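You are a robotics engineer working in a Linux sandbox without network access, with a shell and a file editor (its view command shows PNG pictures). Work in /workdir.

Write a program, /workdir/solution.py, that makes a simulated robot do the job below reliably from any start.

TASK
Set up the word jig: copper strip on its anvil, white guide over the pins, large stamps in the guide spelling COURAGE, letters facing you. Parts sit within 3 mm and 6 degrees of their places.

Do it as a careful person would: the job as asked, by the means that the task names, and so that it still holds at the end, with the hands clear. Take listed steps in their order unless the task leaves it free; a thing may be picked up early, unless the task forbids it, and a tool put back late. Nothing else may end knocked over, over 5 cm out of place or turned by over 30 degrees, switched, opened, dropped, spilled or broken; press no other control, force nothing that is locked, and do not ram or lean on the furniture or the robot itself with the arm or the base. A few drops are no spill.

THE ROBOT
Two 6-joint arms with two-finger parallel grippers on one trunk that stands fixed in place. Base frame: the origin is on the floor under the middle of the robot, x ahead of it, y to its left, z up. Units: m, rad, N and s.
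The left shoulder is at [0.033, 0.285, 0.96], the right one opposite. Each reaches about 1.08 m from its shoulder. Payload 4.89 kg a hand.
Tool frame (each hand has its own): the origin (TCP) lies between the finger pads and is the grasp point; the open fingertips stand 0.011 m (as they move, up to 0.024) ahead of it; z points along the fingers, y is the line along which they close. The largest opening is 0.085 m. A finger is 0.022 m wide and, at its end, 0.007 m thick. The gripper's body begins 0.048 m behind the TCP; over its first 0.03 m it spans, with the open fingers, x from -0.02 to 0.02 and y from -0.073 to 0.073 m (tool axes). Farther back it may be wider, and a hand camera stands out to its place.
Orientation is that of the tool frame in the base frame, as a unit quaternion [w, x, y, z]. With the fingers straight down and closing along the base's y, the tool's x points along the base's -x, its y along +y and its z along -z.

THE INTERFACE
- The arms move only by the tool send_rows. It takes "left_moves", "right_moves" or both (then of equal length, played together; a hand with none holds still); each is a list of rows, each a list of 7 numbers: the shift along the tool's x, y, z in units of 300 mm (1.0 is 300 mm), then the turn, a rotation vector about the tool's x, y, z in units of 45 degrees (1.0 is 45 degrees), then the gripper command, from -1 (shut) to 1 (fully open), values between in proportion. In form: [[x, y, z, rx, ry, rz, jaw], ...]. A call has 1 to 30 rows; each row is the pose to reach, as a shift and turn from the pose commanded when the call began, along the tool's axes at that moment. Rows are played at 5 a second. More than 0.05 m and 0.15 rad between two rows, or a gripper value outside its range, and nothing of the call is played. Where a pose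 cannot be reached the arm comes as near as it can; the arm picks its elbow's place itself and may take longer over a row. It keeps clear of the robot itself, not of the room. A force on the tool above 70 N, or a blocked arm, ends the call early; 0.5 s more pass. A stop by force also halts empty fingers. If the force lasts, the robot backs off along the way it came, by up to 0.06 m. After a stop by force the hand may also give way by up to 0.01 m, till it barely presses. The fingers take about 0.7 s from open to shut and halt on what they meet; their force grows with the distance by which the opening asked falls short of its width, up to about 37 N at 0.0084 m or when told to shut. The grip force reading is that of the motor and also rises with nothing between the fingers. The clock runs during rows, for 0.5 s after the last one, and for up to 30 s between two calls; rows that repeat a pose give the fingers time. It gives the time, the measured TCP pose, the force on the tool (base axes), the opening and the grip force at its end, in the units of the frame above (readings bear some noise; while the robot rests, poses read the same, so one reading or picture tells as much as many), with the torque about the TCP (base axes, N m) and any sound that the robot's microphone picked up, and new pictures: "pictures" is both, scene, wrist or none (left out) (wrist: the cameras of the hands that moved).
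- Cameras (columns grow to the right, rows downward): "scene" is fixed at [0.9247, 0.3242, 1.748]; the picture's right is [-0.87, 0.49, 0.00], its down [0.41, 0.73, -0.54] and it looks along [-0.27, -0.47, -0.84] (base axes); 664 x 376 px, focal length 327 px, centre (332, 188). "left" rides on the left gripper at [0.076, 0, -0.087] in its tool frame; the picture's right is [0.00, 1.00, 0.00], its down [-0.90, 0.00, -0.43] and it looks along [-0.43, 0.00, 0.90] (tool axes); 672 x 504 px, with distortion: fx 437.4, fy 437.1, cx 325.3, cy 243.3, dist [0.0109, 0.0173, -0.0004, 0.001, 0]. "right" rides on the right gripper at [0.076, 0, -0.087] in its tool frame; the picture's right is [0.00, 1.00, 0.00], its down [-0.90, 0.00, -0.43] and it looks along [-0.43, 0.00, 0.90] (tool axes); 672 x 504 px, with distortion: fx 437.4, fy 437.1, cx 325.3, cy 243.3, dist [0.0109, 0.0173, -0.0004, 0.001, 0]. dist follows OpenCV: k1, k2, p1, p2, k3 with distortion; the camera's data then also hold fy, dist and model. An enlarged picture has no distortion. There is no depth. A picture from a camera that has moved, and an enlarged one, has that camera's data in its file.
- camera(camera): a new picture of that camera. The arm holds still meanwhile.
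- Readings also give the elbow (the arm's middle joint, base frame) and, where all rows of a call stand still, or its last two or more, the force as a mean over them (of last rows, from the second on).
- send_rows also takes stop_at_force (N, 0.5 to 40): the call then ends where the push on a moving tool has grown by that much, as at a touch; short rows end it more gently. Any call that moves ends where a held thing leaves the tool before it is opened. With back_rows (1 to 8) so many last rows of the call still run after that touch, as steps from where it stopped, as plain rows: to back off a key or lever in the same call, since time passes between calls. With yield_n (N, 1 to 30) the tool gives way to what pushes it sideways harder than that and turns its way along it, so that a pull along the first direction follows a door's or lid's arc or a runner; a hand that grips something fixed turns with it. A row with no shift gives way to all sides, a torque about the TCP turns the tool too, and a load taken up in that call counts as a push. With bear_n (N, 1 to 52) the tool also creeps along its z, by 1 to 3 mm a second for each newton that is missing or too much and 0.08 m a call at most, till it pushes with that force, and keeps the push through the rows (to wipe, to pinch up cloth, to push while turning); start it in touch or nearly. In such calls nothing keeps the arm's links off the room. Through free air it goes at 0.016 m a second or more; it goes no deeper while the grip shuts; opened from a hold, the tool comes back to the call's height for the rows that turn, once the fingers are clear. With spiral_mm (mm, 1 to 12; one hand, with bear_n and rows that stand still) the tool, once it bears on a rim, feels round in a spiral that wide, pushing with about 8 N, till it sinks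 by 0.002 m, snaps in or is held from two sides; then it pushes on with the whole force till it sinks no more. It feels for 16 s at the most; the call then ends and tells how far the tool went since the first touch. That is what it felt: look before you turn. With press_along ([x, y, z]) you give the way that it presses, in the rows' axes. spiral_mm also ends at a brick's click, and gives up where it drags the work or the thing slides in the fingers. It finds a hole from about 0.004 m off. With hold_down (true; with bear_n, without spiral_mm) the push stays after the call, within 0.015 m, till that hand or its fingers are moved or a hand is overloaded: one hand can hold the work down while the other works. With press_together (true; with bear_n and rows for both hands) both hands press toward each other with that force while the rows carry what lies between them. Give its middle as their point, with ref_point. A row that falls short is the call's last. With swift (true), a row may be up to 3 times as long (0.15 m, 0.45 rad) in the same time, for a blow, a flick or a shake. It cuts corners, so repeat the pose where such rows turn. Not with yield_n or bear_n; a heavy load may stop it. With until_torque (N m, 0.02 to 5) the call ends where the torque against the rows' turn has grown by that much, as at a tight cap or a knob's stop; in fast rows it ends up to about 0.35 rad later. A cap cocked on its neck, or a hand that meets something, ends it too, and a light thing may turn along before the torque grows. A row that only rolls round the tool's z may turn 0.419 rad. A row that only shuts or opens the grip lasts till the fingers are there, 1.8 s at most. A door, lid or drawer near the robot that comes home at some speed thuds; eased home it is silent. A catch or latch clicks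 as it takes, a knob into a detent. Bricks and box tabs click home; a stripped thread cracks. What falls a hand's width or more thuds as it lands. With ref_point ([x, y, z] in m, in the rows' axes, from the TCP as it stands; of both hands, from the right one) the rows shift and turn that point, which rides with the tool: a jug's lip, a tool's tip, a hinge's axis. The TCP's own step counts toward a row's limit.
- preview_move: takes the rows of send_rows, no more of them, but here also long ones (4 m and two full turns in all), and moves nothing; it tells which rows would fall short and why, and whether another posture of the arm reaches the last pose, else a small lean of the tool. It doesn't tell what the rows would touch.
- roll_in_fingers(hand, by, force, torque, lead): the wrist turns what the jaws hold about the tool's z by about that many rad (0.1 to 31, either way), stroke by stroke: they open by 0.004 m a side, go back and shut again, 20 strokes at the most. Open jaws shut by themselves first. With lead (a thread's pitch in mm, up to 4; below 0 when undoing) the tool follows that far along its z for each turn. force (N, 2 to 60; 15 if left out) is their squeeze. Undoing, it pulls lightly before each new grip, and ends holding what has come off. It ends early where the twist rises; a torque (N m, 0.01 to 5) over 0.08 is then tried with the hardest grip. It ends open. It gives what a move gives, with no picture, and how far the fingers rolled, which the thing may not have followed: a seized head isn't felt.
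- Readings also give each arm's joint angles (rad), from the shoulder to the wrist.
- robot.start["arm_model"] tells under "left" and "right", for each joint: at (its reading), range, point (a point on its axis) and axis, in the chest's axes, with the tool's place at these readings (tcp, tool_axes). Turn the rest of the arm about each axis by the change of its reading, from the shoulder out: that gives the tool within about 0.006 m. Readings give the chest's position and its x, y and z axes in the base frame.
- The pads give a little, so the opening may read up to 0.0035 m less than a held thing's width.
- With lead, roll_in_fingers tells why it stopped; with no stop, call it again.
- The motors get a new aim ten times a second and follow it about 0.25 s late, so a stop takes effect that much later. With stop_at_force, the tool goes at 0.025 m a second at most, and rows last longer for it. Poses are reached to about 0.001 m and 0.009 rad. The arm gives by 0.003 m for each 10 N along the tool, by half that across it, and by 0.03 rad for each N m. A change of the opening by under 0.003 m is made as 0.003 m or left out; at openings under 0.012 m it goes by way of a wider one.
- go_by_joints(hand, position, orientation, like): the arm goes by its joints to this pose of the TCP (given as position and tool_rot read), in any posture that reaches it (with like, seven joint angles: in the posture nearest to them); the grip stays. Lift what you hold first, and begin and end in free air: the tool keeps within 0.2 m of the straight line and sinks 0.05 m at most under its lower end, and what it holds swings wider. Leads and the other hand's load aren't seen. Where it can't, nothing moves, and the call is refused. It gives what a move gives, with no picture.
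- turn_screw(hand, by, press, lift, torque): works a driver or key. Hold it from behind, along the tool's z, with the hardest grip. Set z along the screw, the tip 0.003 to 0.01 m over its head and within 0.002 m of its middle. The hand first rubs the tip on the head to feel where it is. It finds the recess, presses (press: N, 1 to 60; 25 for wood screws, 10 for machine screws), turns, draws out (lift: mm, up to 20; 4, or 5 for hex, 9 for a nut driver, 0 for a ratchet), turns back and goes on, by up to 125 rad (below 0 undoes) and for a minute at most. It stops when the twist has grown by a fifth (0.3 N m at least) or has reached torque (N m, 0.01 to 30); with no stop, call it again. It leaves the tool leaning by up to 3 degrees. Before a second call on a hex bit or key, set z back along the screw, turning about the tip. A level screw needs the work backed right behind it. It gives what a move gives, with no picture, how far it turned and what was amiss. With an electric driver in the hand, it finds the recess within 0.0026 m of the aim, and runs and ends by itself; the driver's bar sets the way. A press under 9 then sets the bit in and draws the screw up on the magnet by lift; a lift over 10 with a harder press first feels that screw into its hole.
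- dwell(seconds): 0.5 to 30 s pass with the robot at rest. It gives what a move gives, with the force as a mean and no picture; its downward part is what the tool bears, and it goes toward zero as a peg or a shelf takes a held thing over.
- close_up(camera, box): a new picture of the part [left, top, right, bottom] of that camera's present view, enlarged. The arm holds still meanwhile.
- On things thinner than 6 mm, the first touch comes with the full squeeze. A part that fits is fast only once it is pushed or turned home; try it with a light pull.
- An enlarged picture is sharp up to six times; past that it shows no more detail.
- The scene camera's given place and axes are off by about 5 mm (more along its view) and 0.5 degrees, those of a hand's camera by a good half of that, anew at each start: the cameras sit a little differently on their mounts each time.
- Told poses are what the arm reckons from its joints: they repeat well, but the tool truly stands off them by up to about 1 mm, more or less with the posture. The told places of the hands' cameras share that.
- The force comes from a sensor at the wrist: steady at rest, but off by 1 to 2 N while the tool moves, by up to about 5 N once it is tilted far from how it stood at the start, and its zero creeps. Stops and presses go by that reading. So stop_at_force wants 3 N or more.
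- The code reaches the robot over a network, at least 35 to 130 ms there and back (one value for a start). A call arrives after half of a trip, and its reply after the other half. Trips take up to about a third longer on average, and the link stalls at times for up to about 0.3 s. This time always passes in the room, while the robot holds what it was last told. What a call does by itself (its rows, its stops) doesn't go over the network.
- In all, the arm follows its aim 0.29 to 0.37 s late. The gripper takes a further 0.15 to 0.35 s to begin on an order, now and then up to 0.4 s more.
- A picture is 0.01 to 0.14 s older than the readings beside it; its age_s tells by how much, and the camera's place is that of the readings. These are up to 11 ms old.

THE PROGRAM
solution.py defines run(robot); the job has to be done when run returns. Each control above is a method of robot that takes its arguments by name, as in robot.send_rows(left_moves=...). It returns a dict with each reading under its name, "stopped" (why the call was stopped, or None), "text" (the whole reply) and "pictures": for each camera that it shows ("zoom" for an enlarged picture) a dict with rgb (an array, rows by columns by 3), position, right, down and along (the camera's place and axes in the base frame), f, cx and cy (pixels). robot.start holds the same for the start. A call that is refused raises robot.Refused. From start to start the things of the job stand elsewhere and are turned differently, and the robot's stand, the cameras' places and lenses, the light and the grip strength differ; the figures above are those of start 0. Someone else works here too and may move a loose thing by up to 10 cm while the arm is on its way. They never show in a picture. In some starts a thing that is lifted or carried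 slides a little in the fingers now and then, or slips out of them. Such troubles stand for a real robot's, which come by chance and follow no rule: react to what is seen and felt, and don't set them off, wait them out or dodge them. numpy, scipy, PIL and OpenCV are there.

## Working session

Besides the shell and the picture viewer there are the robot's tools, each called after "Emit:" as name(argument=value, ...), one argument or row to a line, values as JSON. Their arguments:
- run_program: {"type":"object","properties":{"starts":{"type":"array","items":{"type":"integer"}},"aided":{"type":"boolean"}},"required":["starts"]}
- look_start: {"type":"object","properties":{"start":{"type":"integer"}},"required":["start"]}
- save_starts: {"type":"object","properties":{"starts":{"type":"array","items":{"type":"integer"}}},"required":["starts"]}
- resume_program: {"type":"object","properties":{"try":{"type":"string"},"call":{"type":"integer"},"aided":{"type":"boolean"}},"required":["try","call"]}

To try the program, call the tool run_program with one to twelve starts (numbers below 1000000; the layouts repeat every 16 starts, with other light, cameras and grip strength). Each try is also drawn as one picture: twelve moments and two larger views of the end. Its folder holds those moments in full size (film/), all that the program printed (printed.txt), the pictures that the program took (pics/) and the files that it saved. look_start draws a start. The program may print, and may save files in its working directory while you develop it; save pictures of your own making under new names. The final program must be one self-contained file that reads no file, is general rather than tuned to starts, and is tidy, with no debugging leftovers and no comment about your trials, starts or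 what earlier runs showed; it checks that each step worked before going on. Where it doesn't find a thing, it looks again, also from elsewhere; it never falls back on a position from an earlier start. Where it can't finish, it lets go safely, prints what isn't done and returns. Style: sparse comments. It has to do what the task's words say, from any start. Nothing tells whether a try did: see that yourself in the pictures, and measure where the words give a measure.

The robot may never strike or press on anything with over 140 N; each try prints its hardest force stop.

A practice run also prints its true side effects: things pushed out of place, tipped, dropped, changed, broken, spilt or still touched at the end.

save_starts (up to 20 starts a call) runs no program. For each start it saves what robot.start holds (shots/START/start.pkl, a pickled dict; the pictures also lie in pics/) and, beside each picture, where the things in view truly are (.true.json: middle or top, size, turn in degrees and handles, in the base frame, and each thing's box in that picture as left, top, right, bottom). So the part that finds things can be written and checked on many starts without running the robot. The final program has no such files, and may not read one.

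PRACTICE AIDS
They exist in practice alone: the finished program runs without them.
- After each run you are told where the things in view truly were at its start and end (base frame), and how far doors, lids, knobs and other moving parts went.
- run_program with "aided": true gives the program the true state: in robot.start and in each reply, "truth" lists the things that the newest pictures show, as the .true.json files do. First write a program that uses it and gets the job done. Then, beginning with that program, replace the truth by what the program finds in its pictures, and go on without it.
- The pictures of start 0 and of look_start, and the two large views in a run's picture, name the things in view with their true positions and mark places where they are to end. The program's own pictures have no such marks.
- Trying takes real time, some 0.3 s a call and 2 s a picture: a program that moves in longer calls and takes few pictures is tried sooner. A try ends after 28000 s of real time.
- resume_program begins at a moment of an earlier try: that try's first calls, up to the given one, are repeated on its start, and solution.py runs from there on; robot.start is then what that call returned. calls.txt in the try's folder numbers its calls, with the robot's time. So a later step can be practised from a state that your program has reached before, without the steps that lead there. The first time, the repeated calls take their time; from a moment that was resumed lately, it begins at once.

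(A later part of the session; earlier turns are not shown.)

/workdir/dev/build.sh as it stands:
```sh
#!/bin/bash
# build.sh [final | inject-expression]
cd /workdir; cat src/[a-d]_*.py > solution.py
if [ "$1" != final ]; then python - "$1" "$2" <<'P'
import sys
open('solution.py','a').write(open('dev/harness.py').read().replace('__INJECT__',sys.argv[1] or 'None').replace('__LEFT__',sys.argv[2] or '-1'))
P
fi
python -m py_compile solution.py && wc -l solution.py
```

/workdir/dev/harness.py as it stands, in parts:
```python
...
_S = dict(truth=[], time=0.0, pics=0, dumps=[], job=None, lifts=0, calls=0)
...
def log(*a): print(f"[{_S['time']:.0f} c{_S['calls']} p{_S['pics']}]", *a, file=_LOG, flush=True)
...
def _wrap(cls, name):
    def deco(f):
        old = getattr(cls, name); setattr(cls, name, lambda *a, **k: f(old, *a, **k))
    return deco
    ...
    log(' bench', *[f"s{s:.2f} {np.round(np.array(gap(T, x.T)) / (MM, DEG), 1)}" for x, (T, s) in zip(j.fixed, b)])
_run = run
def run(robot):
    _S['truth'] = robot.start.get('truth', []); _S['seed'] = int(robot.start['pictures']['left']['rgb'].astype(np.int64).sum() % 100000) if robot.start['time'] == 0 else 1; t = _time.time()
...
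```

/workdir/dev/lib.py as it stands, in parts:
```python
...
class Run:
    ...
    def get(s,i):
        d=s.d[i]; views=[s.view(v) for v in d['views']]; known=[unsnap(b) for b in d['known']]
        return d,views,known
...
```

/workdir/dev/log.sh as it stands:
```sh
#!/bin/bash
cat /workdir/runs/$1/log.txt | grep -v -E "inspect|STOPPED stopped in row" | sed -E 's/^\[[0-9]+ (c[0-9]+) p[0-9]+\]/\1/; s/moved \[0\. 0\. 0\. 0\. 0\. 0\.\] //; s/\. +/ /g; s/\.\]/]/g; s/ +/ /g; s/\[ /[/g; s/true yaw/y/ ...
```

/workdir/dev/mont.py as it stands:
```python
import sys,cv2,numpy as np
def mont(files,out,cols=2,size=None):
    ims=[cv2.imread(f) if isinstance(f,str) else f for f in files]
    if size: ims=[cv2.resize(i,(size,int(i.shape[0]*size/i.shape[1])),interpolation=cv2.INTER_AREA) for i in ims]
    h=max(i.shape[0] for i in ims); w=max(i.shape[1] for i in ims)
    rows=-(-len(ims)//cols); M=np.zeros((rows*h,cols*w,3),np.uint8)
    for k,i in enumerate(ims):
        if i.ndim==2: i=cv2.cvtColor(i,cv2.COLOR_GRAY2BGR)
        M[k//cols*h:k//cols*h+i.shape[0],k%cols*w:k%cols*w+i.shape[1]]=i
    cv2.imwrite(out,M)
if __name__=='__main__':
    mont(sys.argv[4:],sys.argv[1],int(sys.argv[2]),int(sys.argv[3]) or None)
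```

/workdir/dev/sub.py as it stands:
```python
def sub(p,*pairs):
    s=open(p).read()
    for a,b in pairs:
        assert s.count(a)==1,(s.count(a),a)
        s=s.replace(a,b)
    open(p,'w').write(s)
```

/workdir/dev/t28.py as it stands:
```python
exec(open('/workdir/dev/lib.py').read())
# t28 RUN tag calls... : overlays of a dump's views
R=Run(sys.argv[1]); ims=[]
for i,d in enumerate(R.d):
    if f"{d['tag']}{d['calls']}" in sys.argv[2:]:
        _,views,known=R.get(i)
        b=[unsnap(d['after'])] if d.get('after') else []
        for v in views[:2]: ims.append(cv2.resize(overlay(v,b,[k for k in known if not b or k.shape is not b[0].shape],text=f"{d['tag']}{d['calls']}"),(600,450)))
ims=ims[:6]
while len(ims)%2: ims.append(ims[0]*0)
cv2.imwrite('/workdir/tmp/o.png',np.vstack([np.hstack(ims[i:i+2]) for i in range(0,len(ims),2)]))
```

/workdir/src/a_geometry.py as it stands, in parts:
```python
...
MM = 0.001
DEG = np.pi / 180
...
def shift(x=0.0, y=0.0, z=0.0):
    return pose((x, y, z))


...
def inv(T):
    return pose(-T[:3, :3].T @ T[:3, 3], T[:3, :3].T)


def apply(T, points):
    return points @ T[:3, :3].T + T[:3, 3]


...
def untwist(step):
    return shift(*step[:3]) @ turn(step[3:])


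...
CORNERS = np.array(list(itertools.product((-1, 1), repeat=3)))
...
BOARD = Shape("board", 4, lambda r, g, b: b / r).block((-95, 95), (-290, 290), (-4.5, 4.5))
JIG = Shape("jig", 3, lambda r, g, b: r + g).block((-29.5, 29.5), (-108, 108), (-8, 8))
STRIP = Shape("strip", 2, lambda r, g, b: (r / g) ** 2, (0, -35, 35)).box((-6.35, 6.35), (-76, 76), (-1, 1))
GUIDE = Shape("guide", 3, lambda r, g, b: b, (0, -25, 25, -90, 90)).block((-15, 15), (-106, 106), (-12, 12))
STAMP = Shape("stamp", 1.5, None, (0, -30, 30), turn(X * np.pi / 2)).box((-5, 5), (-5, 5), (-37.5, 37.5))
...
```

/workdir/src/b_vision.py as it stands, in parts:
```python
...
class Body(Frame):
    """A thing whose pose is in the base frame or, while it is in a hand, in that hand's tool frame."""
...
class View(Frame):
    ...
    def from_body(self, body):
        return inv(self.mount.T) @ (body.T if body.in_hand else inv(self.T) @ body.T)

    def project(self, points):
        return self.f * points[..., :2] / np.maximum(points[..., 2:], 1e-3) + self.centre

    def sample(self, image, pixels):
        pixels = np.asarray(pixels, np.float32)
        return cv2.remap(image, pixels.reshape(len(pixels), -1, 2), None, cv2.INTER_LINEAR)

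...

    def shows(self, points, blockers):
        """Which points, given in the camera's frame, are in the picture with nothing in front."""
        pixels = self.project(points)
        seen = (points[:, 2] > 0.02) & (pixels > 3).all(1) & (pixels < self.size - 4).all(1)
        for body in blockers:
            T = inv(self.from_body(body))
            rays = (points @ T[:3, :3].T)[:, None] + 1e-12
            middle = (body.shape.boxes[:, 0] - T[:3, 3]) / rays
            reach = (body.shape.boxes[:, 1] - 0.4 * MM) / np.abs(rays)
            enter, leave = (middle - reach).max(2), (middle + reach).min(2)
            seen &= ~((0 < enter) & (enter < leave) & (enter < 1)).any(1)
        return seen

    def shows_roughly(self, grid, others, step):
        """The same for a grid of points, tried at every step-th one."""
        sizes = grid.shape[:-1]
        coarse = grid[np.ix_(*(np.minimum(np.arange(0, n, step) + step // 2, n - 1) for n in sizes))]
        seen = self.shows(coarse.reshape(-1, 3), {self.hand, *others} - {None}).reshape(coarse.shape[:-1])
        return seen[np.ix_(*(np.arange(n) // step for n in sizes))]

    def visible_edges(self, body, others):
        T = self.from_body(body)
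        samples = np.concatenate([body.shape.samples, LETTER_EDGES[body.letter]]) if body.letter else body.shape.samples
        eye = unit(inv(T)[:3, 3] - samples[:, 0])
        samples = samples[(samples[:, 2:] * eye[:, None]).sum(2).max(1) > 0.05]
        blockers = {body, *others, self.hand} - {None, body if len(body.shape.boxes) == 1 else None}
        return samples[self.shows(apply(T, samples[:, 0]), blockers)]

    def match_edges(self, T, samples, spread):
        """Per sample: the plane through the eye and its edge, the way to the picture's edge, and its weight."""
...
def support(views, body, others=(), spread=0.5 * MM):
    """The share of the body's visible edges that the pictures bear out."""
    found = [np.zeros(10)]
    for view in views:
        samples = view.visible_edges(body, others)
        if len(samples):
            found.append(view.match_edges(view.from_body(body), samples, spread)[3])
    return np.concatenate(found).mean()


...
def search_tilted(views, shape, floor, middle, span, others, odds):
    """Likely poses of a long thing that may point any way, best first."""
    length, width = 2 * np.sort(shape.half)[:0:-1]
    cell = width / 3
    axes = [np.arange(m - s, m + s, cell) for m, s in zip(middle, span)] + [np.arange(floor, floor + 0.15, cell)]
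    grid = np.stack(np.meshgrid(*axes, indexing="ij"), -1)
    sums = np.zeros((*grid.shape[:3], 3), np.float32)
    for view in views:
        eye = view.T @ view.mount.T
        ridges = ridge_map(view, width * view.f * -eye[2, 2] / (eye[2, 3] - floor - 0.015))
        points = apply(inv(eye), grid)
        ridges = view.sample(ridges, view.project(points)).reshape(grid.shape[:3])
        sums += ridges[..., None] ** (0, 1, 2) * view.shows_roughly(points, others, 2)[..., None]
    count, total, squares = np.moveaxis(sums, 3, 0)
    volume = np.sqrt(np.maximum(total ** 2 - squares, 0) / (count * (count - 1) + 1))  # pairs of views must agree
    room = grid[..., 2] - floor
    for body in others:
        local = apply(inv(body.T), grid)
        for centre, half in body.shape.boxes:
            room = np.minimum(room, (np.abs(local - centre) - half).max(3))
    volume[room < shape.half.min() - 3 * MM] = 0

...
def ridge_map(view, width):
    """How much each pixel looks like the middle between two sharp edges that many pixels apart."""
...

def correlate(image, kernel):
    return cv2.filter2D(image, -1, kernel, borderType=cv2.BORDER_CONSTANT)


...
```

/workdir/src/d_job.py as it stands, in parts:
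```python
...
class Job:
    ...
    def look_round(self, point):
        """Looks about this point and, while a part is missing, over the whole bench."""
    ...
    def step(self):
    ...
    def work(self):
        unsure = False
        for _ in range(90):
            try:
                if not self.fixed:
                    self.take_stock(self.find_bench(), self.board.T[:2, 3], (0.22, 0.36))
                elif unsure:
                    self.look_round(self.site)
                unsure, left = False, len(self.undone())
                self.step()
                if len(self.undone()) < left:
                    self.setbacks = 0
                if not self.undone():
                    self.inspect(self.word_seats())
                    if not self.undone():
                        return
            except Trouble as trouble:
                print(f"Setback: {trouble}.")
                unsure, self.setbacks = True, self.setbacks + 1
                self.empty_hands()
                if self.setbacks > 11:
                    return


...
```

View /workdir/tmp/o.png

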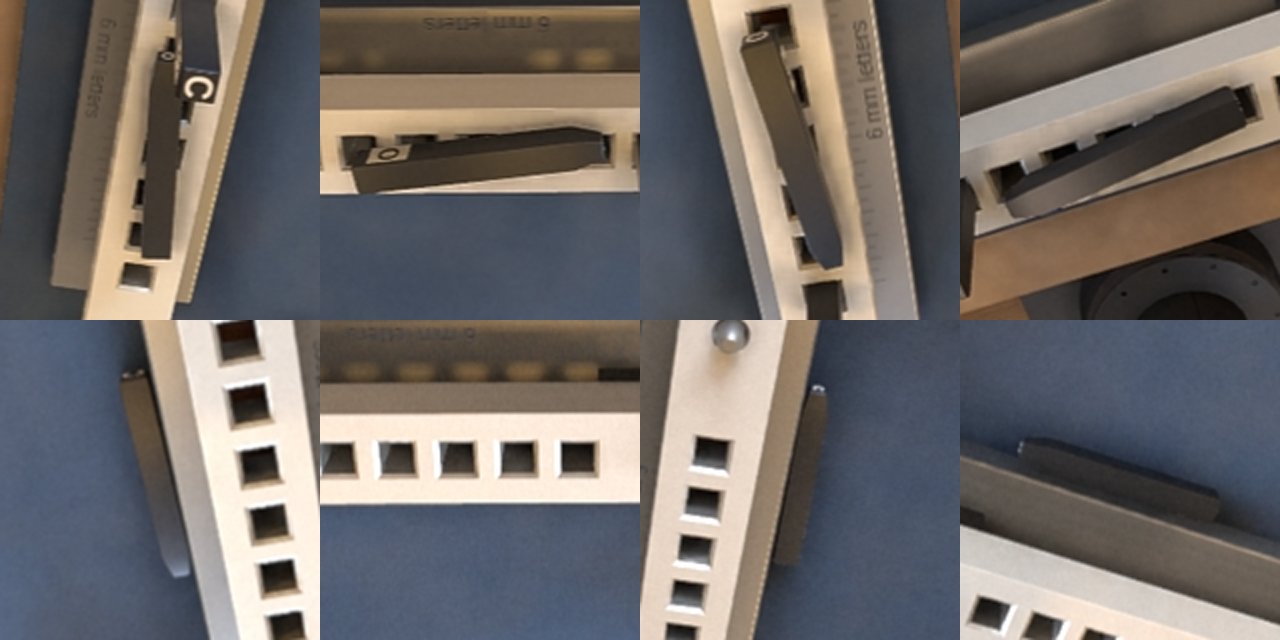

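```bash
cd /workdir && cat > dev/t33.py <<'E'
exec(open('/workdir/dev/lib.py').read())
ims=[]
for name in [f'024_start{s}' for s in range(67,73)]:
    R=Run(name); I=[i for i,d in enumerate(R.d) if d['tag']=='find' and d['shape']=='stamp']
    d,views,known=R.get(I[0]); v=views[2]; board=known[0]
    grid=np.array([(x,y,1) for x in np.linspace(-.9,.9,12) for y in np.linspace(-.9,.9,30)])*BOARD.half
    p=apply(v.from_body(board),grid); seen=v.shows(p,{v.hand,*known}); ref=np.median(v.sample(v.rgb,v.project(p))[seen,0],0); print(name,ref)
    rel=np.log((cv2.GaussianBlur(v.rgb,(0,0),0.8)+8)/(ref+8))
    bright=rel.mean(2); red=rel[...,0]-rel[...,2]
    a=np.uint8(np.clip(128+bright*128,0,255)); b=np.uint8(np.clip(red*170,0,255))
    ims.append(np.hstack([cv2.resize(x,(426,320),interpolation=cv2.INTER_AREA) for x in (v.rgb[...,::-1].astype(np.uint8),cv2.applyColorMap(a,cv2.COLORMAP_JET),cv2.applyColorMap(b,cv2.COLORMAP_JET))]))
cv2.imwrite('tmp/o.png',np.vstack(ims[:4]))
E
python dev/t33.py
```

```text
024_start67 [65.   70.72 85.1 ]
024_start68 [77.33 84.64 95.03]
024_start69 [66.54 69.84 75.75]
024_start70 [66.72 73.6  84.84]
024_start71 [64.69 71.95 82.  ]
024_start72 [65.14 74.39 92.09]
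```

View /workdir/tmp/o.png

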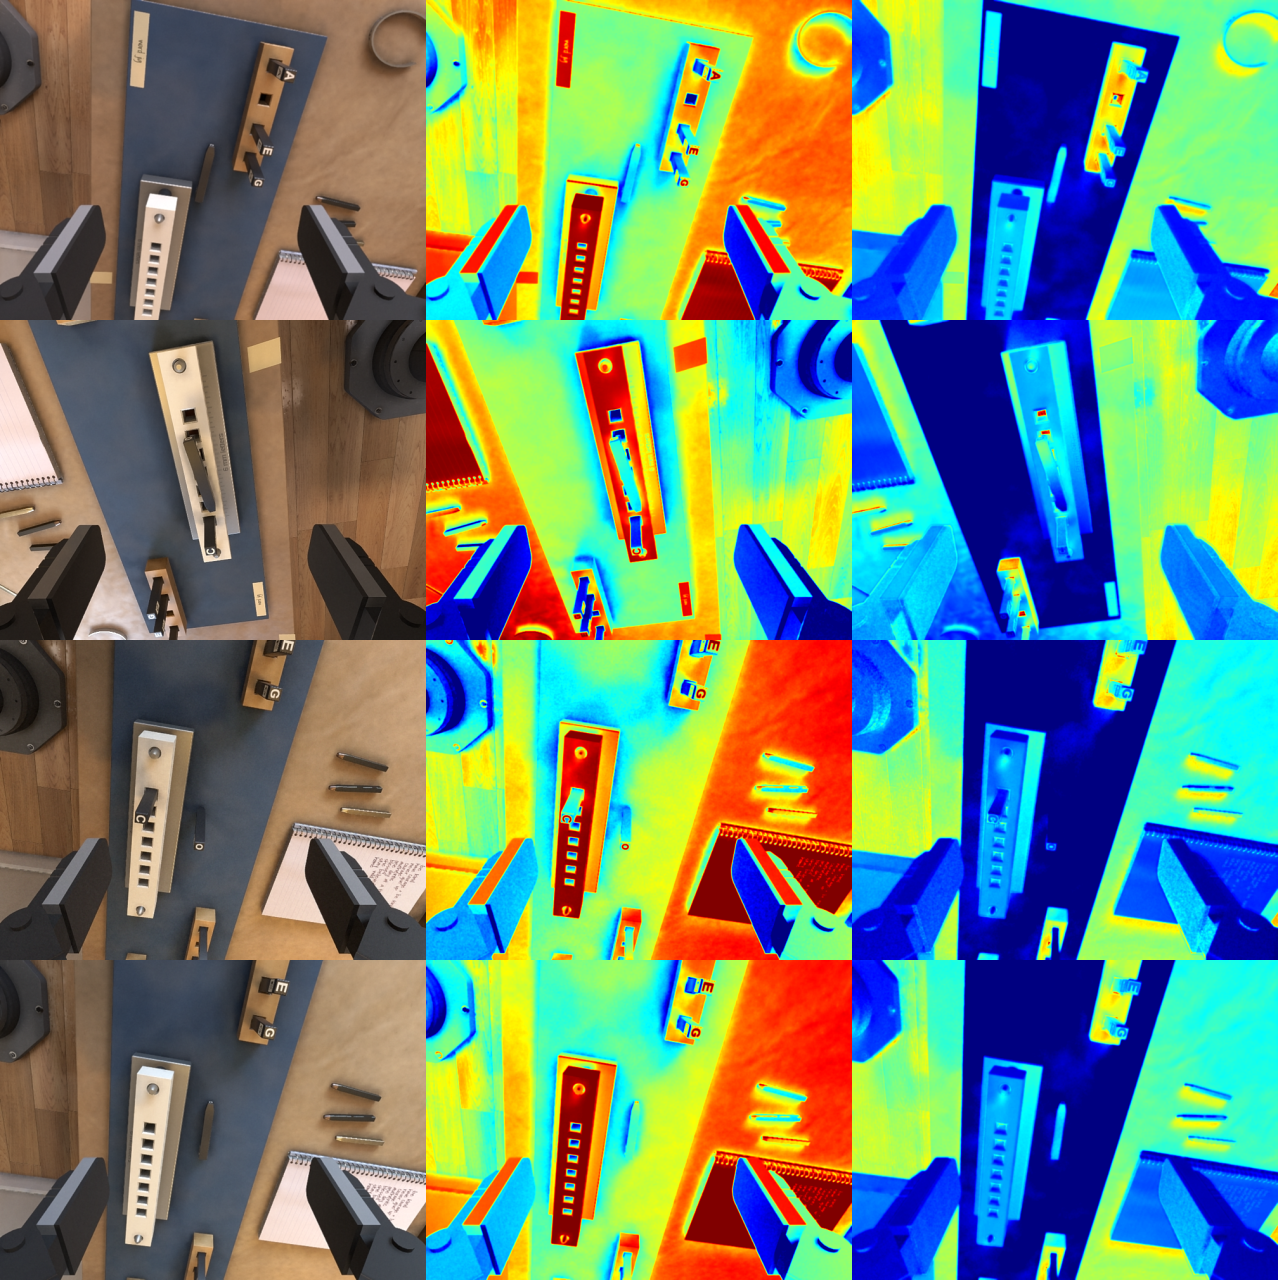

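```bash
cd /workdir && (time python dev/t16.py v '024_*' > tmp/a.txt) 2>&1 | grep real; tail -1 tmp/a.txt; cp -r src tmp/src_024; python - <<'E'
exec(open('dev/sub.py').read())
sub('src/b_vision.py',
('''    def shows(self, points, blockers):''','''    def covered_by(self, body):
        mask = np.zeros(self.rgb.shape[:2], np.uint8)
        for centre, half in body.shape.boxes:
            pixels = self.project(apply(self.from_body(body), centre + CORNERS * half))
            cv2.fillConvexPoly(mask, cv2.convexHull(np.int32(np.rint(pixels))), 1)
        return mask > 0

    def shows(self, points, blockers):'''),
('''    found = [np.zeros(10)]
    for view in views:
        samples = view.visible_edges(body, others)
        if len(samples):
            found.append(view.match_edges(view.from_body(body), samples, spread)[3])
    return np.concatenate(found).mean()
''','''    found, expected = 0, 10
    for view in views:
        samples, T = view.visible_edges(body, others), view.from_body(body)
        if len(samples):
            found += view.match_edges(T, samples, spread)[3].sum()
            expected += np.maximum(view.sample(view.edges, view.project(apply(T, samples[:, 0])))[..., 3], 0.4).sum()
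    return found / expected
'''),
('''        ridges = ridge_map(view, width * view.f * -eye[2, 2] / (eye[2, 3] - floor - 0.015))
        points = apply(inv(eye), grid)
        ridges = view.sample(ridges, view.project(points)).reshape(grid.shape[:3])
        sums += ridges[..., None] ** (0, 1, 2) * view.shows_roughly(points, others, 2)[..., None]
''','''        pixels = width * view.f * -eye[2, 2] / (eye[2, 3] - floor - 0.015)
        signs = np.maximum(ridge_map(view, pixels), steel_map(view, pixels, others) if shape is STAMP else 0)
        points = apply(inv(eye), grid)
        signs = view.sample(signs, view.project(points)).reshape(grid.shape[:3])
        sums += signs[..., None] ** (0, 1, 2) * view.shows_roughly(points, others, 2)[..., None]
'''),
('''def correlate(image, kernel):''','''def steel_map(view, width, others):
    """How much each pixel looks like a dark bar that wide in front of the blue board or the white guide."""
    behind = np.full(view.rgb.shape[:2], None)
    for body in sorted(others, key=lambda body: body.T[2, 3]):
        behind[view.covered_by(body)] = body.shape
    colour = np.log(cv2.GaussianBlur(view.rgb, (0, 0), 0.8) + 8)
    if (behind == BOARD).any():
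        colour -= np.median(colour[behind == BOARD], 0)
    greyish = np.abs(colour[..., 0] - colour[..., 2] - 0.45) < 0.32
    steel = (colour.mean(2) < 0.3) & ((behind == GUIDE) | (behind == BOARD) & greyish)
    return np.clip(2 * cv2.GaussianBlur(np.float32(steel), (0, 0), width / 3) - 0.7, 0, 1)


def correlate(image, kernel):'''))
E
(time python dev/t16.py v '024_*' > tmp/b.txt) 2>&1 | grep real; paste -d'\n' <(cut -c7- tmp/a.txt) <(cut -c7- tmp/b.txt) | awk 'NR%2==1{a=$0} NR%2==0{split(a,x,"|"); sub(/ [0-9]+s true/,"",x[1]); sub(/.*true/,"",$0); print x[1] x[2] " => " $0}' | sed 's/| near *$//; s/false //g' | cut -c1-130; tail -1 tmp/b.txt
```

```text
real	4m59.459s
n 25 first 16 top3 16 missed 9
real	4m38.165s
art67/35 0.53  0.13(-44, 247, -6)  =>  0.53 | 0.11(48, 129, 26) | near 0.06
art67/69 0.48^  0.07(150, -8, 15)  =>  0.49^ | 0.08(79, 130, 15) 
art67/109 0.40^  0.16(-43, 237, 10)  =>  0.46^ | 0.16(-43, 237, 10) 
art67/142 0.48  0.12(12, 172, 24)  =>  0.48 | 0.15(12, 174, 24) | near 0.27
art67/174 0.46  0.20(-43, 262, -5)  =>  0.46 | 0.12(54, 130, 26) 
art67/192 0.47  0.10(33, 183, 31)  =>  0.47 | 0.06(-19, 209, 30) | near 0.07
art68/42   0.11(-28, -8, 28)  =>   | 0.32(-1, 1, 57) 
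art68/60   0.29(-45, 248, -5)  =>   | 0.34(-1, 1, 58) 
art68/87   0.24(190, -344, 33)  =>   | 0.42(-1, 1, 58) 
art68/110   0.17(-100, 94, -14)  =>   | 0.29(0, -6, 57) 
art68/134   0.26(-43, 249, -6)  =>   | 0.39(-1, 1, 57) 
art68/161   0.19(209, -320, 16)  =>   | 0.38(-1, 1, 58) 
art68/181   0.11(-1, 1, 58)  =>   | 0.32(-1, 1, 58) 
art68/199   0.27(-45, 241, -5)  =>   | 0.38(-1, 1, 58) 
art68/223   0.19(177, -318, 44)  =>   | 0.32(-1, 0, 58) 
art69/45 0.42^  0.06(53, -7, 4)  =>  0.45^ | 0.05(-31, -91, 68) 
art70/35 0.54    =>  0.54 |  
art70/77 0.49    =>  0.50 | 0.10(91, -116, 39) 
art70/113 0.53^    =>  0.53^ | 0.07(9, -117, 34) 
art70/139 0.36^  0.16(167, -38, -13)  =>  0.41^ | 0.11(-44, -64, 103) 
art70/176 0.55  0.10(43, 153, 31)  =>  0.55 | 0.11(46, 116, 23) 
art71/45 0.52  0.10(34, -170, 26)  =>  0.52 | 0.09(12, -127, 17) 
art71/82 0.41    =>  0.43 | 0.09(9, -121, 16) | near 0.16
art71/125 0.54  0.12(-39, 238, 9)  =>  0.54 | 0.05(72, 129, 18) 
art71/162 0.42  0.12(109, 82, 29)  =>  0.42 | 0.06(48, 63, 24) | near 0.15
art72/37 0.00  0.08(-103, 34, 10)  =>  0.38 | 0.14(33, 0, 26) | near 0.16
art72/55 0.00  0.26(197, -353, 14)  =>  0.38 | 0.04(16, -147, 31) 
art72/76 0.00  0.10(-29, 254, 10)  =>  0.40 | 0.07(14, -129, 17) 
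art72/90 0.00  0.14(-100, 176, -13)  =>  0.00 | 0.09(73, 123, 14) | near 0.14 0.11
art72/111 0.00  0.30(-45, 242, -2)  =>  0.29 | 0.32(-45, 249, -2) 
art72/138 0.00  0.15(-83, 86, 11)  =>  0.37 | 0.06(3, -127, 22) 
art72/161 0.00  0.11(-94, -54, 3)  =>  0.39 | 0.09(34, -6, 19) 
art72/179 0.00  0.11(-47, 243, 11)  =>  0.37 | 0.05(-14, -134, 18) 
art72/197 0.00  0.17(-34, 250, 5)  =>  0.38 | 0.07(-7, -120, 1) 
irst 16 top3 16 missed 9 => irst 23 top3 24 missed 1
n 25 first 23 top3 24 missed 1
```

```bash
cd /workdir && python - <<'E'
exec(open('dev/sub.py').read())
sub('src/d_job.py',('''                self.step()
                if len''','''                if left:
                    self.step()
                if len'''))
E
grep -n "if left:" src/d_job.py; grep -h "Setback: the stamp slipped" runs/024_start68/log.txt runs/024_start72/log.txt; grep -A3 "Setback: the stamp slipped" runs/024_start68/log.txt | cut -c1-120; sed -n 154,162p runs/024_start68/calls.txt; dev/build.sh None 5
```

```text
594:                if left:
[313 c158] >>> Setback: the stamp slipped out of the fingers.
[248 c125] >>> Setback: the stamp slipped out of the fingers.
[313 c158] >>> Setback: the stamp slipped out of the fingers.
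[340 c173 p41]  bench s0.79 [0. 0.] s0.74 [0. 0.]
[340 c173 p41]  confirm guide  True n1294 s0.68>0.68 moved [0. 0. 0. 0. 0. 0.] [745. -50. 855.] r[ 0. -0. -0.] err[ 0.1 
[340 c173 p41]  confirm strip  True n0 s0.00>0.00 moved [0. 0. 0. 0. 0. 0.] [745. -50. 837.] r[ 0.  2. -0.] err[ 0.5  0.
154 307.2 s send_rows
155 308.3 s send_rows
156 309.9 s send_rows
157 311.8 s send_rows
158 312.7 s send_rows
159 314.7 s send_rows
160 317.4 s send_rows
161 322.2 s send_rows
162 324.3 s send_rows
1601 solution.py
```

Emit:
resume_program(
  try="024_start68",
  call=161,
  aided=true,
)

```text
start 68: the program ran to its end; ended at 852 s after 254 calls; force stops 0; side effects: none; picture: runs/025_start68/film.png
truly, at the start (base frame, m): copper strip middle [0.74, -0.258, 0.822], turned -90.0 degrees; stamp guide middle [0.895, 0.107, 0.818], turned 100.0 degrees; large letter stamp middle [0.83, 0.174, 0.846], turned -90.0 degrees; large letter stamp middle [0.83, -0.242, 0.846], turned -90.0 degrees; large letter stamp middle [0.83, -0.306, 0.846], turned -90.0 degrees; large letter stamp middle [0.83, -0.274, 0.846], turned -90.0 degrees; large letter stamp middle [0.83, 0.206, 0.846], turned -90.0 degrees; large letter stamp middle [0.83, 0.11, 0.846], turned -90.0 degrees; large letter stamp middle [0.83, 0.142, 0.846], turned -90.0 degrees; spare letter stamp middle [0.83, -0.21, 0.846], turned -90.0 degrees; brass key tag middle [0.945, 0.35, 0.801], turned -85.0 degrees; finished cuff bracelet middle [0.952, 0.25, 0.803], turned -10.0 degrees; word jig middle [0.745, -0.05, 0.842], turned -90.0 degrees
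truly, at the end (base frame, m): stamp guide middle [0.746, -0.05, 0.857], turned -90.0 degrees; large letter stamp middle [0.745, 0.004, 0.876], turned -90.0 degrees; large letter stamp middle [0.746, -0.015, 0.876], turned -90.0 degrees; large letter stamp middle [0.83, -0.306, 0.846], turned -90.0 degrees; large letter stamp middle [0.83, -0.274, 0.846], turned -90.0 degrees; large letter stamp middle [0.83, 0.206, 0.846], turned -90.0 degrees; large letter stamp middle [0.83, 0.11, 0.846], turned -90.0 degrees; large letter stamp middle [0.83, 0.142, 0.846], turned -90.0 degrees; word jig middle [0.745, -0.05, 0.842], turned -90.0 degrees; blue work board middle [0.785, -0.05, 0.815], turned -90.0 degrees; spare letter stamp middle [0.83, -0.21, 0.846], turned -90.0 degrees; small letter stamp middle [0.97, 0.021, 0.803], turned -82.0 degrees; small letter stamp middle [0.965, 0.053, 0.803], turned -96.0 degrees; heart stamp middle [0.995, -0.007, 0.803], turned -87.0 degrees; silverware drawer middle [0.855, -0.05, 0.674], slid to 0.0 (shut 0.0, open 0.33); notebook page middle [1.016, -0.118, 0.811], its own corners [[0.914, -0.043, 0.811], [0.912, -0.189, 0.811], [1.117, -0.193, 0.811], [1.119, -0.047, 0.811]], 100% lying open
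truly, parts that move: silverware drawer slides from 0 (shut) to 330 (open) mm: 0 at the start, 0 to 0 on the way, 0 at the end; silver blank length turns from 0 (shut) to 75 (open) degrees: 0 at the start, 0 to 0 on the way, 0 at the end; silver blank length turns from 0 (shut) to 75 (open) degrees: 0 at the start, 0 to 0 on the way, 0 at the end; silver blank length turns from 0 (shut) to 75 (open) degrees: 0 at the start, 0 to 0 on the way, 0 at the end; tool drawer slides from 0 (shut) to 330 (open) mm: 0 at the start, 0 to 0 on the way, 0 at the end
Setback: there is no way to take the strip.
Setback: the stamp is no longer where it was.
enough
```

Emit:
resume_program(
  try="024_start72",
  call=128,
  aided=true,
)

```text
start 72: the program ran to its end; ended at 575 s after 157 calls; force stops 0; side effects: none; picture: runs/026_start72/film.png
truly, at the start (base frame, m): copper strip middle [0.69, -0.158, 0.822], turned -90.0 degrees; stamp guide middle [0.795, 0.05, 0.821], turned -90.0 degrees; large letter stamp middle [0.78, 0.274, 0.846], turned -90.0 degrees; large letter stamp middle [0.78, -0.142, 0.846], turned -90.0 degrees; large letter stamp middle [0.78, -0.206, 0.846], turned -90.0 degrees; large letter stamp middle [0.78, -0.174, 0.846], turned -90.0 degrees; large letter stamp middle [0.78, 0.306, 0.846], turned -90.0 degrees; large letter stamp middle [0.78, 0.21, 0.846], turned -90.0 degrees; large letter stamp middle [0.78, 0.242, 0.846], turned -90.0 degrees; spare letter stamp middle [0.78, -0.11, 0.846], turned -90.0 degrees; word jig middle [0.695, 0.05, 0.842], turned -90.0 degrees; blue work board middle [0.735, 0.05, 0.815], turned -90.0 degrees
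truly, at the end (base frame, m): copper strip middle [0.695, 0.05, 0.838], turned -90.0 degrees; stamp guide middle [0.695, 0.05, 0.857], turned -90.0 degrees; large letter stamp middle [0.732, 0.069, 0.814], turned -10.0 degrees; large letter stamp middle [0.78, -0.142, 0.846], turned -90.0 degrees; large letter stamp middle [0.78, -0.206, 0.846], turned -90.0 degrees; large letter stamp middle [0.78, -0.174, 0.846], turned -90.0 degrees; large letter stamp middle [0.78, 0.306, 0.846], turned -90.0 degrees; large letter stamp middle [0.78, 0.21, 0.846], turned -90.0 degrees; large letter stamp middle [0.78, 0.242, 0.846], turned -90.0 degrees
truly, parts that move: silver blank length turns from 0 (shut) to 75 (open) degrees: 0 at the start, 0 to 0 on the way, 0 at the end; silverware drawer slides from 0 (shut) to 330 (open) mm: 0 at the start, 0 to 0 on the way, 0 at the end; tool drawer slides from 0 (shut) to 330 (open) mm: 0 at the start, 0 to 0 on the way, 0 at the end; silver blank length turns from 0 (shut) to 75 (open) degrees: 0 at the start, 0 to 0 on the way, 0 at the end; silver blank length turns from 0 (shut) to 75 (open) degrees: 0 at the start, 0 to 0 on the way, 0 at the end
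Setback: the jig can't be found.
Setback: the jig can't be found.
Setback: the jig can't be found.
Not in place: the strip, the guide, C, O, U, R, A, G, E.
```

```bash
cd /workdir && python - <<'E'
exec(open('dev/sub.py').read())
sub('dev/harness.py',
('''_run = run
''','''@_wrap(Job, 'work')
def _(old, j):
    t = j.robot.start['time']
    if t > 0:
        import glob, re
        for f in sorted(glob.glob('/workdir/runs/__FROM__/calls.txt')):
            L = [l.split() for l in open(f)]; N = [int(l[0]) for l in L if abs(float(l[1]) - t) < 0.06]
            if N: break
        d = f[:-9]; known = [x for x in pickle.load(open(d + 'dumps.pkl', 'rb')) if x['calls'] > N[0]][0]['known']
        shapes = {s.name: s for s in (BOARD, JIG, STRIP, GUIDE, STAMP)}; B = []
        for b in known:
            B.append(Body(shapes[b['shape']], b['T'])); B[-1].letter = b['letter']
        j.board, j.jig = j.fixed = B[:2]; j.parts = B[2:]; j.table.T = shift(*j.board.T[:3, 3]); _S['job'] = j
        line = [l for l in open(d + 'log.txt') if 'support' in l][0]
        for arm, m in zip(j.arms, re.findall(r'array\\(\\[(.*?)\\]\\)', line)):
            arm.mount.T = arm.told_mount @ untwist(np.array(eval(m)) * np.repeat([MM, DEG], 3))
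        arm = min(j.arms, key=lambda a: a.T[2, 3]); j.site = arm.T[:3, 3]; j.setbacks = 1
        log('resumed', d, N[0]); j.look_round(j.site)
    old(j)
_run = run
'''))
sub('dev/build.sh',('python - "$1" "$2"','python - "$1" "$2" "$3"'),(".replace('__LEFT__'",".replace('__FROM__',sys.argv[3] or '*').replace('__LEFT__'"))
E
grep support runs/024_start72/log.txt | cut -c1-250;  sed -n 124,128p runs/024_start72/calls.txt; dev/build.sh None 6 '024_*'
```

```text
[31 c17 p5] bench [696.  50. 841.] r[ 0. -0. -0.] err[ 0.8  0.1 -0.8] true yaw -90.0 tilt 0 support 0.63 0.6 [array([ 1.3,  4.7, -1. , -0. , -0.1,  0. ]), array([-1.3,  1.2,  4. ,  0.5,  0. ,  0.2])]
124 247.1 s send_rows
125 248.0 s send_rows
126 249.9 s send_rows
127 252.4 s send_rows
128 257.2 s send_rows
1620 solution.py
```

Emit:
resume_program(
  try="024_start72",
  call=126,
  aided=true,
)

```text
start 72: the program ran to its end; ended at 670 s after 216 calls; force stops 0; side effects: none; picture: runs/027_start72/film.png
truly, at the start (base frame, m): copper strip middle [0.69, -0.158, 0.822], turned -90.0 degrees; stamp guide middle [0.795, 0.05, 0.821], turned -90.0 degrees; large letter stamp middle [0.78, 0.274, 0.846], turned -90.0 degrees; large letter stamp middle [0.78, -0.142, 0.846], turned -90.0 degrees; large letter stamp middle [0.78, -0.206, 0.846], turned -90.0 degrees; large letter stamp middle [0.78, -0.174, 0.846], turned -90.0 degrees; large letter stamp middle [0.78, 0.306, 0.846], turned -90.0 degrees; large letter stamp middle [0.78, 0.21, 0.846], turned -90.0 degrees; large letter stamp middle [0.78, 0.242, 0.846], turned -90.0 degrees; spare letter stamp middle [0.78, -0.11, 0.846], turned -90.0 degrees; word jig middle [0.695, 0.05, 0.842], turned -90.0 degrees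; blue work board middle [0.735, 0.05, 0.815], turned -90.0 degrees
truly, at the end (base frame, m): copper strip middle [0.695, 0.05, 0.838], turned -90.0 degrees; stamp guide middle [0.695, 0.049, 0.857], turned -90.0 degrees; large letter stamp middle [0.695, 0.103, 0.876], turned -91.0 degrees; large letter stamp middle [0.78, -0.142, 0.846], turned -90.0 degrees; large letter stamp middle [0.78, -0.206, 0.846], turned -90.0 degrees; large letter stamp middle [0.78, -0.174, 0.846], turned -90.0 degrees; large letter stamp middle [0.78, 0.306, 0.846], turned -90.0 degrees; large letter stamp middle [0.78, 0.21, 0.846], turned -90.0 degrees; large letter stamp middle [0.78, 0.242, 0.846], turned -90.0 degrees; word jig middle [0.695, 0.05, 0.842], turned -90.0 degrees; blue work board middle [0.735, 0.05, 0.815], turned -90.0 degrees; spare letter stamp middle [0.78, -0.11, 0.846], turned -90.0 degrees; small letter stamp middle [0.92, 0.121, 0.803], turned -82.0 degrees; small letter stamp middle [0.915, 0.153, 0.803], turned -96.0 degrees; silverware drawer middle [0.805, 0.05, 0.674], slid to 0.0 (shut 0.0, open 0.33); heart stamp middle [0.945, 0.093, 0.803], turned -87.0 degrees
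truly, parts that move: silver blank length turns from 0 (shut) to 75 (open) degrees: 0 at the start, 0 to 0 on the way, 0 at the end; silverware drawer slides from 0 (shut) to 330 (open) mm: 0 at the start, 0 to 0 on the way, 0 at the end; tool drawer slides from 0 (shut) to 330 (open) mm: 0 at the start, 0 to 0 on the way, 0 at the end; silver blank length turns from 0 (shut) to 75 (open) degrees: 0 at the start, 0 to 0 on the way, 0 at the end; silver blank length turns from 0 (shut) to 75 (open) degrees: 0 at the start, 0 to 0 on the way, 0 at the end
Setback: the left arm didn't get where it was sent.
Setback: the stamp has slid too far in the fingers.
enough
```

```bash
cd /workdir && dev/log.sh 027_start72 | head -30; echo; dev/log.sh 025_start68 | grep -E "stamp|Setback" | head -24
```

```text
c2 resumed /workdir/runs/024_start72/ 126
c15 bench s0.78 [0 0] s0.66 [0 0]
c15 confirm guide True n1281 s0.72>0.72 [696 50 856] r[0 -0 -0] err[0.8 0.1 -1.3] y -90.0 tilt 0
c15 confirm strip True n0 s0.00>0.00 [696 50 837] r[-0 2 -0] err[1 0.4 -0.6] y -90.0 tilt 0
c31 candidates stamp 0.39@1 0.14@35 0.11@32 0.07@44
c48 examine stamp True fit0.62 R:0.34/s0.59 R:0.49/s0.56 from [732 70 813] to [731 68 815] r[21 -116 118] err[-1.1 -0.9 1.1] y -10.0 tilt 90 axis [2 -100 1]
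c48 plan stamp none 2.4s
c48 plan stamp left cost 2.2 open 85 depth 9 z [1 -1 -100] cam [-100 -2 -1] tip [-9 0.2 -0 ] goal [691 250 813] 4.3s
c51 confirm stamp True n0 s0.00>0.00 [731 68 815] r[21 -116 118] err[-1.1 -0.9 1.1] y -10.0 tilt 90
[379 c60] >>> Setback: the left arm didn't get where it was sent.
c73 bench s0.82 [0 0] s0.37 [1.9 0.5]
c73 confirm guide True n519 s0.31>0.70 moved [1.4 1.8 0.1 0.2 0.3 0.6] [696 50 856] r[0 0 0] err[0.9 0.5 -1.3] y -90.0 tilt 0
c73 confirm strip True n0 s0.00>0.00 [695 49 837] r[-0 2 -1] err[-0.3 -1 -0.6] y -90.0 tilt 0
c81 candidates stamp 0.49@0 0.23@27 0.07@34 0.07@37
c98 examine stamp C True fit0.79 C:0.89/s0.79 from [743 205 814] to [743 205 813] r[90 3 3] err[0.4 -0.5 -0.6] y 0.0 tilt 90 axis [6 -100 -0]
c98 plan guide left cost 0.5 open 48 depth 18 z [-1 0 -100] cam [0 -100 -0] tip [-0 0 -6] goal [694 49 856] 0.2s
c101 confirm guide True n235 s0.29>0.79 moved [-1.5 -1 1 -0.5 1.1 -0.4] [694 49 857] r[-0 1 -0] err[-0.6 -0.5 -0.3] y -90.0 tilt 0
c107 held guide jig87/0.59 s0.78 w30.0 moved [-0.2 0.4 0.4 -0.1 0 -0.1] [696 50 897] r[-0 0 -0] err[1.2 -0.5 -1.3] y -90.0 tilt 1
c109 held guide jig92/0.72 s0.82 w30.0 moved [0 0.2 -0.2 0.2 0.1 0 ] [749 49 897] r[0 -0 -0] err[-1.1 0.1 0.5] y -90.0 tilt 1
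c109 confirm strip True n133 s0.82>0.87 moved [-0.2 -0.6 -0.3 -0.2 -0.4 0.2] [694 48 837] r[-0 1 -0] err[-0.5 -1.6 -0.9] y -90.0 tilt 0
c111 felt 8 short by [0.6 0.6 31.8]
c114 held guide jig93/0.70 s0.81 w30.0 moved [0 -0 0 0.9 0.1 0 ] [752 47 897] r[0 0 -1] err[-0.3 0.1 0.9] y -91.0 tilt 1
c114 confirm strip True n135 s0.87>0.87 [694 48 837] r[-0 1 -0] err[-0.5 -1.6 -0.9] y -90.0 tilt 0
c116 felt 8 short by [0.2 0.2 5.2]
c119 confirm guide True n240 s0.76>0.76 [694 49 856] r[0 -0 -1] err[-0.6 -0.3 -1.3] y -90.0 tilt 0
c119 plan stamp none 1.9s
c119 plan stamp C left cost 2.1 open 85 depth 7 z [-1 0 -100] cam [-100 -6 1] tip [-4.5 -2 -0 ] goal [691 250 813] 2.1s
c123 confirm stamp C True n194 s0.72>0.79 moved [-0.8 0.9 0.3 0.1 0.2 0.3] [743 204 814] r[90 3 3] err[-0.4 -0.9 0.2] y 0.0 tilt 90 -:0.00/s0.79
c129 held stamp jig17/0.36 s0.76 w74.9 moved [0.3 -1.8 -0.1 0 0.1 -0.2] [739 249 833] r[90 1 -0] err[-0.4 -0.5 0.1] y -152.0 tilt 90
c131 felt 8 short by [-0.5 -0.2 4.3]

c65 candidates stamp 0.27@3 0.19@62 0.14@90 0.12@25
c82 examine stamp O True fit0.63 O:0.93/s0.80 from [745 -51 874] to [745 -49 874] r[90 5 5] err[0.6 -0.1 0.3] y -2.0 tilt 90 axis [12 -99 -0]
[537 c100] >>> Setback: there is no way to take the strip.
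c123 confirm stamp C True n661 s0.67>0.67 [746 4 876] r[-0 -0 -0] err[0.5 0.6 -0.4] y -90.0 tilt 0 C:0.98/s0.67
c123 confirm stamp O False n789 s0.14>0.29 moved [1.1 4.5 2.1 -0.6 -6.2 -12 ] [746 -51 879] r[88 10 -9] err[0.9 -54.1 2.8] y -90.0 tilt 0
c123 candidates stamp 0.39@1 0.08@26
c140 examine stamp O True fit0.67 O:0.92/s0.84 from [840 -48 837] to [840 -48 838] r[90 5 6] err[0.4 0.4 -0.4] y 0.0 tilt 90 axis [12 -99 -0]
c160 plan stamp O right cost 1.1 open 28 depth 13 z [-7 61 -79] cam [-10 78 62] tip [-0 -1.2 -0 ] goal [830 -242 846] 1.8s
c165 confirm stamp O False n116 s0.02>0.02 [840 -48 838] r[90 5 6] err[94.4 3.4 -36.4] y -4.0 tilt 90
[689 c165] >>> Setback: the stamp is no longer where it was.
c187 candidates stamp 0.38@1 0.12@20 0.10@38 0.06@106
c204 examine stamp O True fit0.64 O:0.94/s0.81 from [746 -51 874] to [746 -51 874] r[7 -124 -123] err[0.1 -0.1 -0.3] y -4.0 tilt 90 axis [-12 99 -0]
c204 plan stamp O left cost 1.7 open 28 depth 9 z [6 -50 -86] cam [-10 86 -50] tip [-0 1.5 0 ] goal [830 -242 846] 2.8s
c209 confirm stamp O True n102 s0.58>0.64 moved [-0.1 -0.6 -0.2 -0.1 0.2 -0 ] [746 -51 873] r[7 -124 -124] err[0.2 -0.2 -0.9] y -4.0 tilt 90 -:0.00/s0.64
c219 held stamp jig8/0.44 s0.74 w10.0 moved [-0.2 0.4 -0.3 0.3 0.3 0 ] [786 -241 877] r[-0 0 90] err[0.2 0.7 -0.9] y 0.0 tilt 0
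c224 confirm stamp O True n118 s0.66>0.66 [830 -242 846] r[-0 0 90] err[0.1 -0.2 -0.4] y 0.0 tilt 0 O:0.98/s0.75
c236 plan stamp O right cost 1.5 open 19 depth 18 z [17 -0 -98] cam [-98 0 -17] tip [0 -6.7 21.4] goal [745 -14 876] 0.8s
c239 confirm stamp O True n118 s0.64>0.64 [830 -242 846] r[-0 0 90] err[0.1 -0.2 -0.4] y 0.0 tilt 0 O:0.94/s0.76
c249 held stamp jig118/0.76 s0.76 w10.0 moved [0.2 -0.5 0.2 0.3 -0.3 -0 ] [802 -14 916] r[0 -0 0] err[0.2 0.1 -0.6] y -90.0 tilt 1
c254 confirm stamp O True n64 s0.72>0.72 [745 -14 876] r[-0 -0 -0] err[-0.6 1 -0.4] y -90.0 tilt 0 O:0.93/s0.80
```

```bash
cd /workdir && grep -E " c(5[0-9]|60) " runs/027_start72/log.txt | cut -c1-260; sed -n 50,62p runs/027_start72/calls.txt | tr '\n' ';'; echo; dev/log.sh 027_start72 | sed -n 31,44p; python dev/t28.py 027_start72 confirm51 confirm73
```

```text
[361 c51 p23]  confirm stamp  True n0 s0.00>0.00 moved [0. 0. 0. 0. 0. 0.] [731.  68. 815.] r[  21. -116.  118.] err[-1.1 -0.9  1.1] true yaw -10.0 tilt 90
[379 c60 p23] STOPPED stopped in row 5 (left hand): the held thing left the tool; the commanded pose is now the measured one
50 126.1 s send_rows;51 126.2 s close_up;52 126.4 s close_up;53 130.3 s send_rows;54 131.4 s send_rows;55 134.5 s send_rows;56 135.7 s send_rows;57 135.7 s close_up;58 136.0 s close_up;59 139.2 s send_rows;60 140.3 s send_rows;61 140.4 s close_up;62 140.5 s close_up;
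c134 confirm stamp C True n194 s0.60>0.79 moved [-0.1 1 0.1 0.6 -0 -0.3] [691 250 814] r[91 0 -0] err[1 -0.1 -0.4] y 0.0 tilt 90 -:0.00/s0.79
c134 plan stamp C left cost 1.9 open 28 depth 9 z [-0 51 -86] cam [0 86 51] tip [-0 1.5 7.1] goal [695 103 875] 1.5s
c138 confirm stamp C True n116 s0.59>0.69 moved [0.2 -0.4 -0.6 -0.4 -0.7 -0.1] [691 251 813] r[90 -0 -1] err[1.2 0.5 -0.8] y 0.0 tilt 90 -:0.00/s0.69
c149 held stamp jig133/0.42 s0.72 w9.9 moved [0.3 -0.8 0.8 1.7 -0.1 -0 ] [752 105 932] r[2 -0 -0] err[-0.1 1.9 0.5] y -90.0 tilt 0
c151 felt 8 short by [-0.1 -0.3 34.7]
c154 held stamp jig128/0.39 s0.75 w9.9 moved [0 0.3 -0.1 0.6 0.2 0 ] [752 101 931] r[1 0 -1] err[-0.2 1.5 0.6] y -90.0 tilt 2
[564 c154] >>> Setback: the stamp has slid too far in the fingers.
c157 held stamp jig63/0.60 s0.69 w9.9 moved [-0.1 0.9 -0.3 -0.7 -0.2 0 ] [753 100 847] r[90 -0 -1] err[0.7 -1.3 0.8] y -90.0 tilt 88
c159 felt 8 short by [-0.3 -0.6 4.6]
c175 bench s0.68 [0 0] s0.48 [1.2 0.3]
c175 confirm guide True n1329 s0.51>0.63 moved [-0.3 -0.9 0.3 0 0.3 0 ] [695 49 856] r[0 0 -0] err[-0.3 -0.1 -1 ] y -90.0 tilt 0
c175 confirm strip True n0 s0.00>0.00 [695 50 837] r[-0 1 0] err[0 -0.5 -0.9] y -90.0 tilt 0
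c175 confirm stamp C True n806 s0.61>0.61 [791 100 813] r[90 -0 -0] err[1 -1.1 -1.3] y 1.0 tilt 90 -:0.00/s0.61
c191 plan stamp C left cost 1.9 open 28 depth 9 z [0 50 -87] cam [0 87 50] tip [-0 1.5 7.1] goal [695 103 875] 1.8s
```

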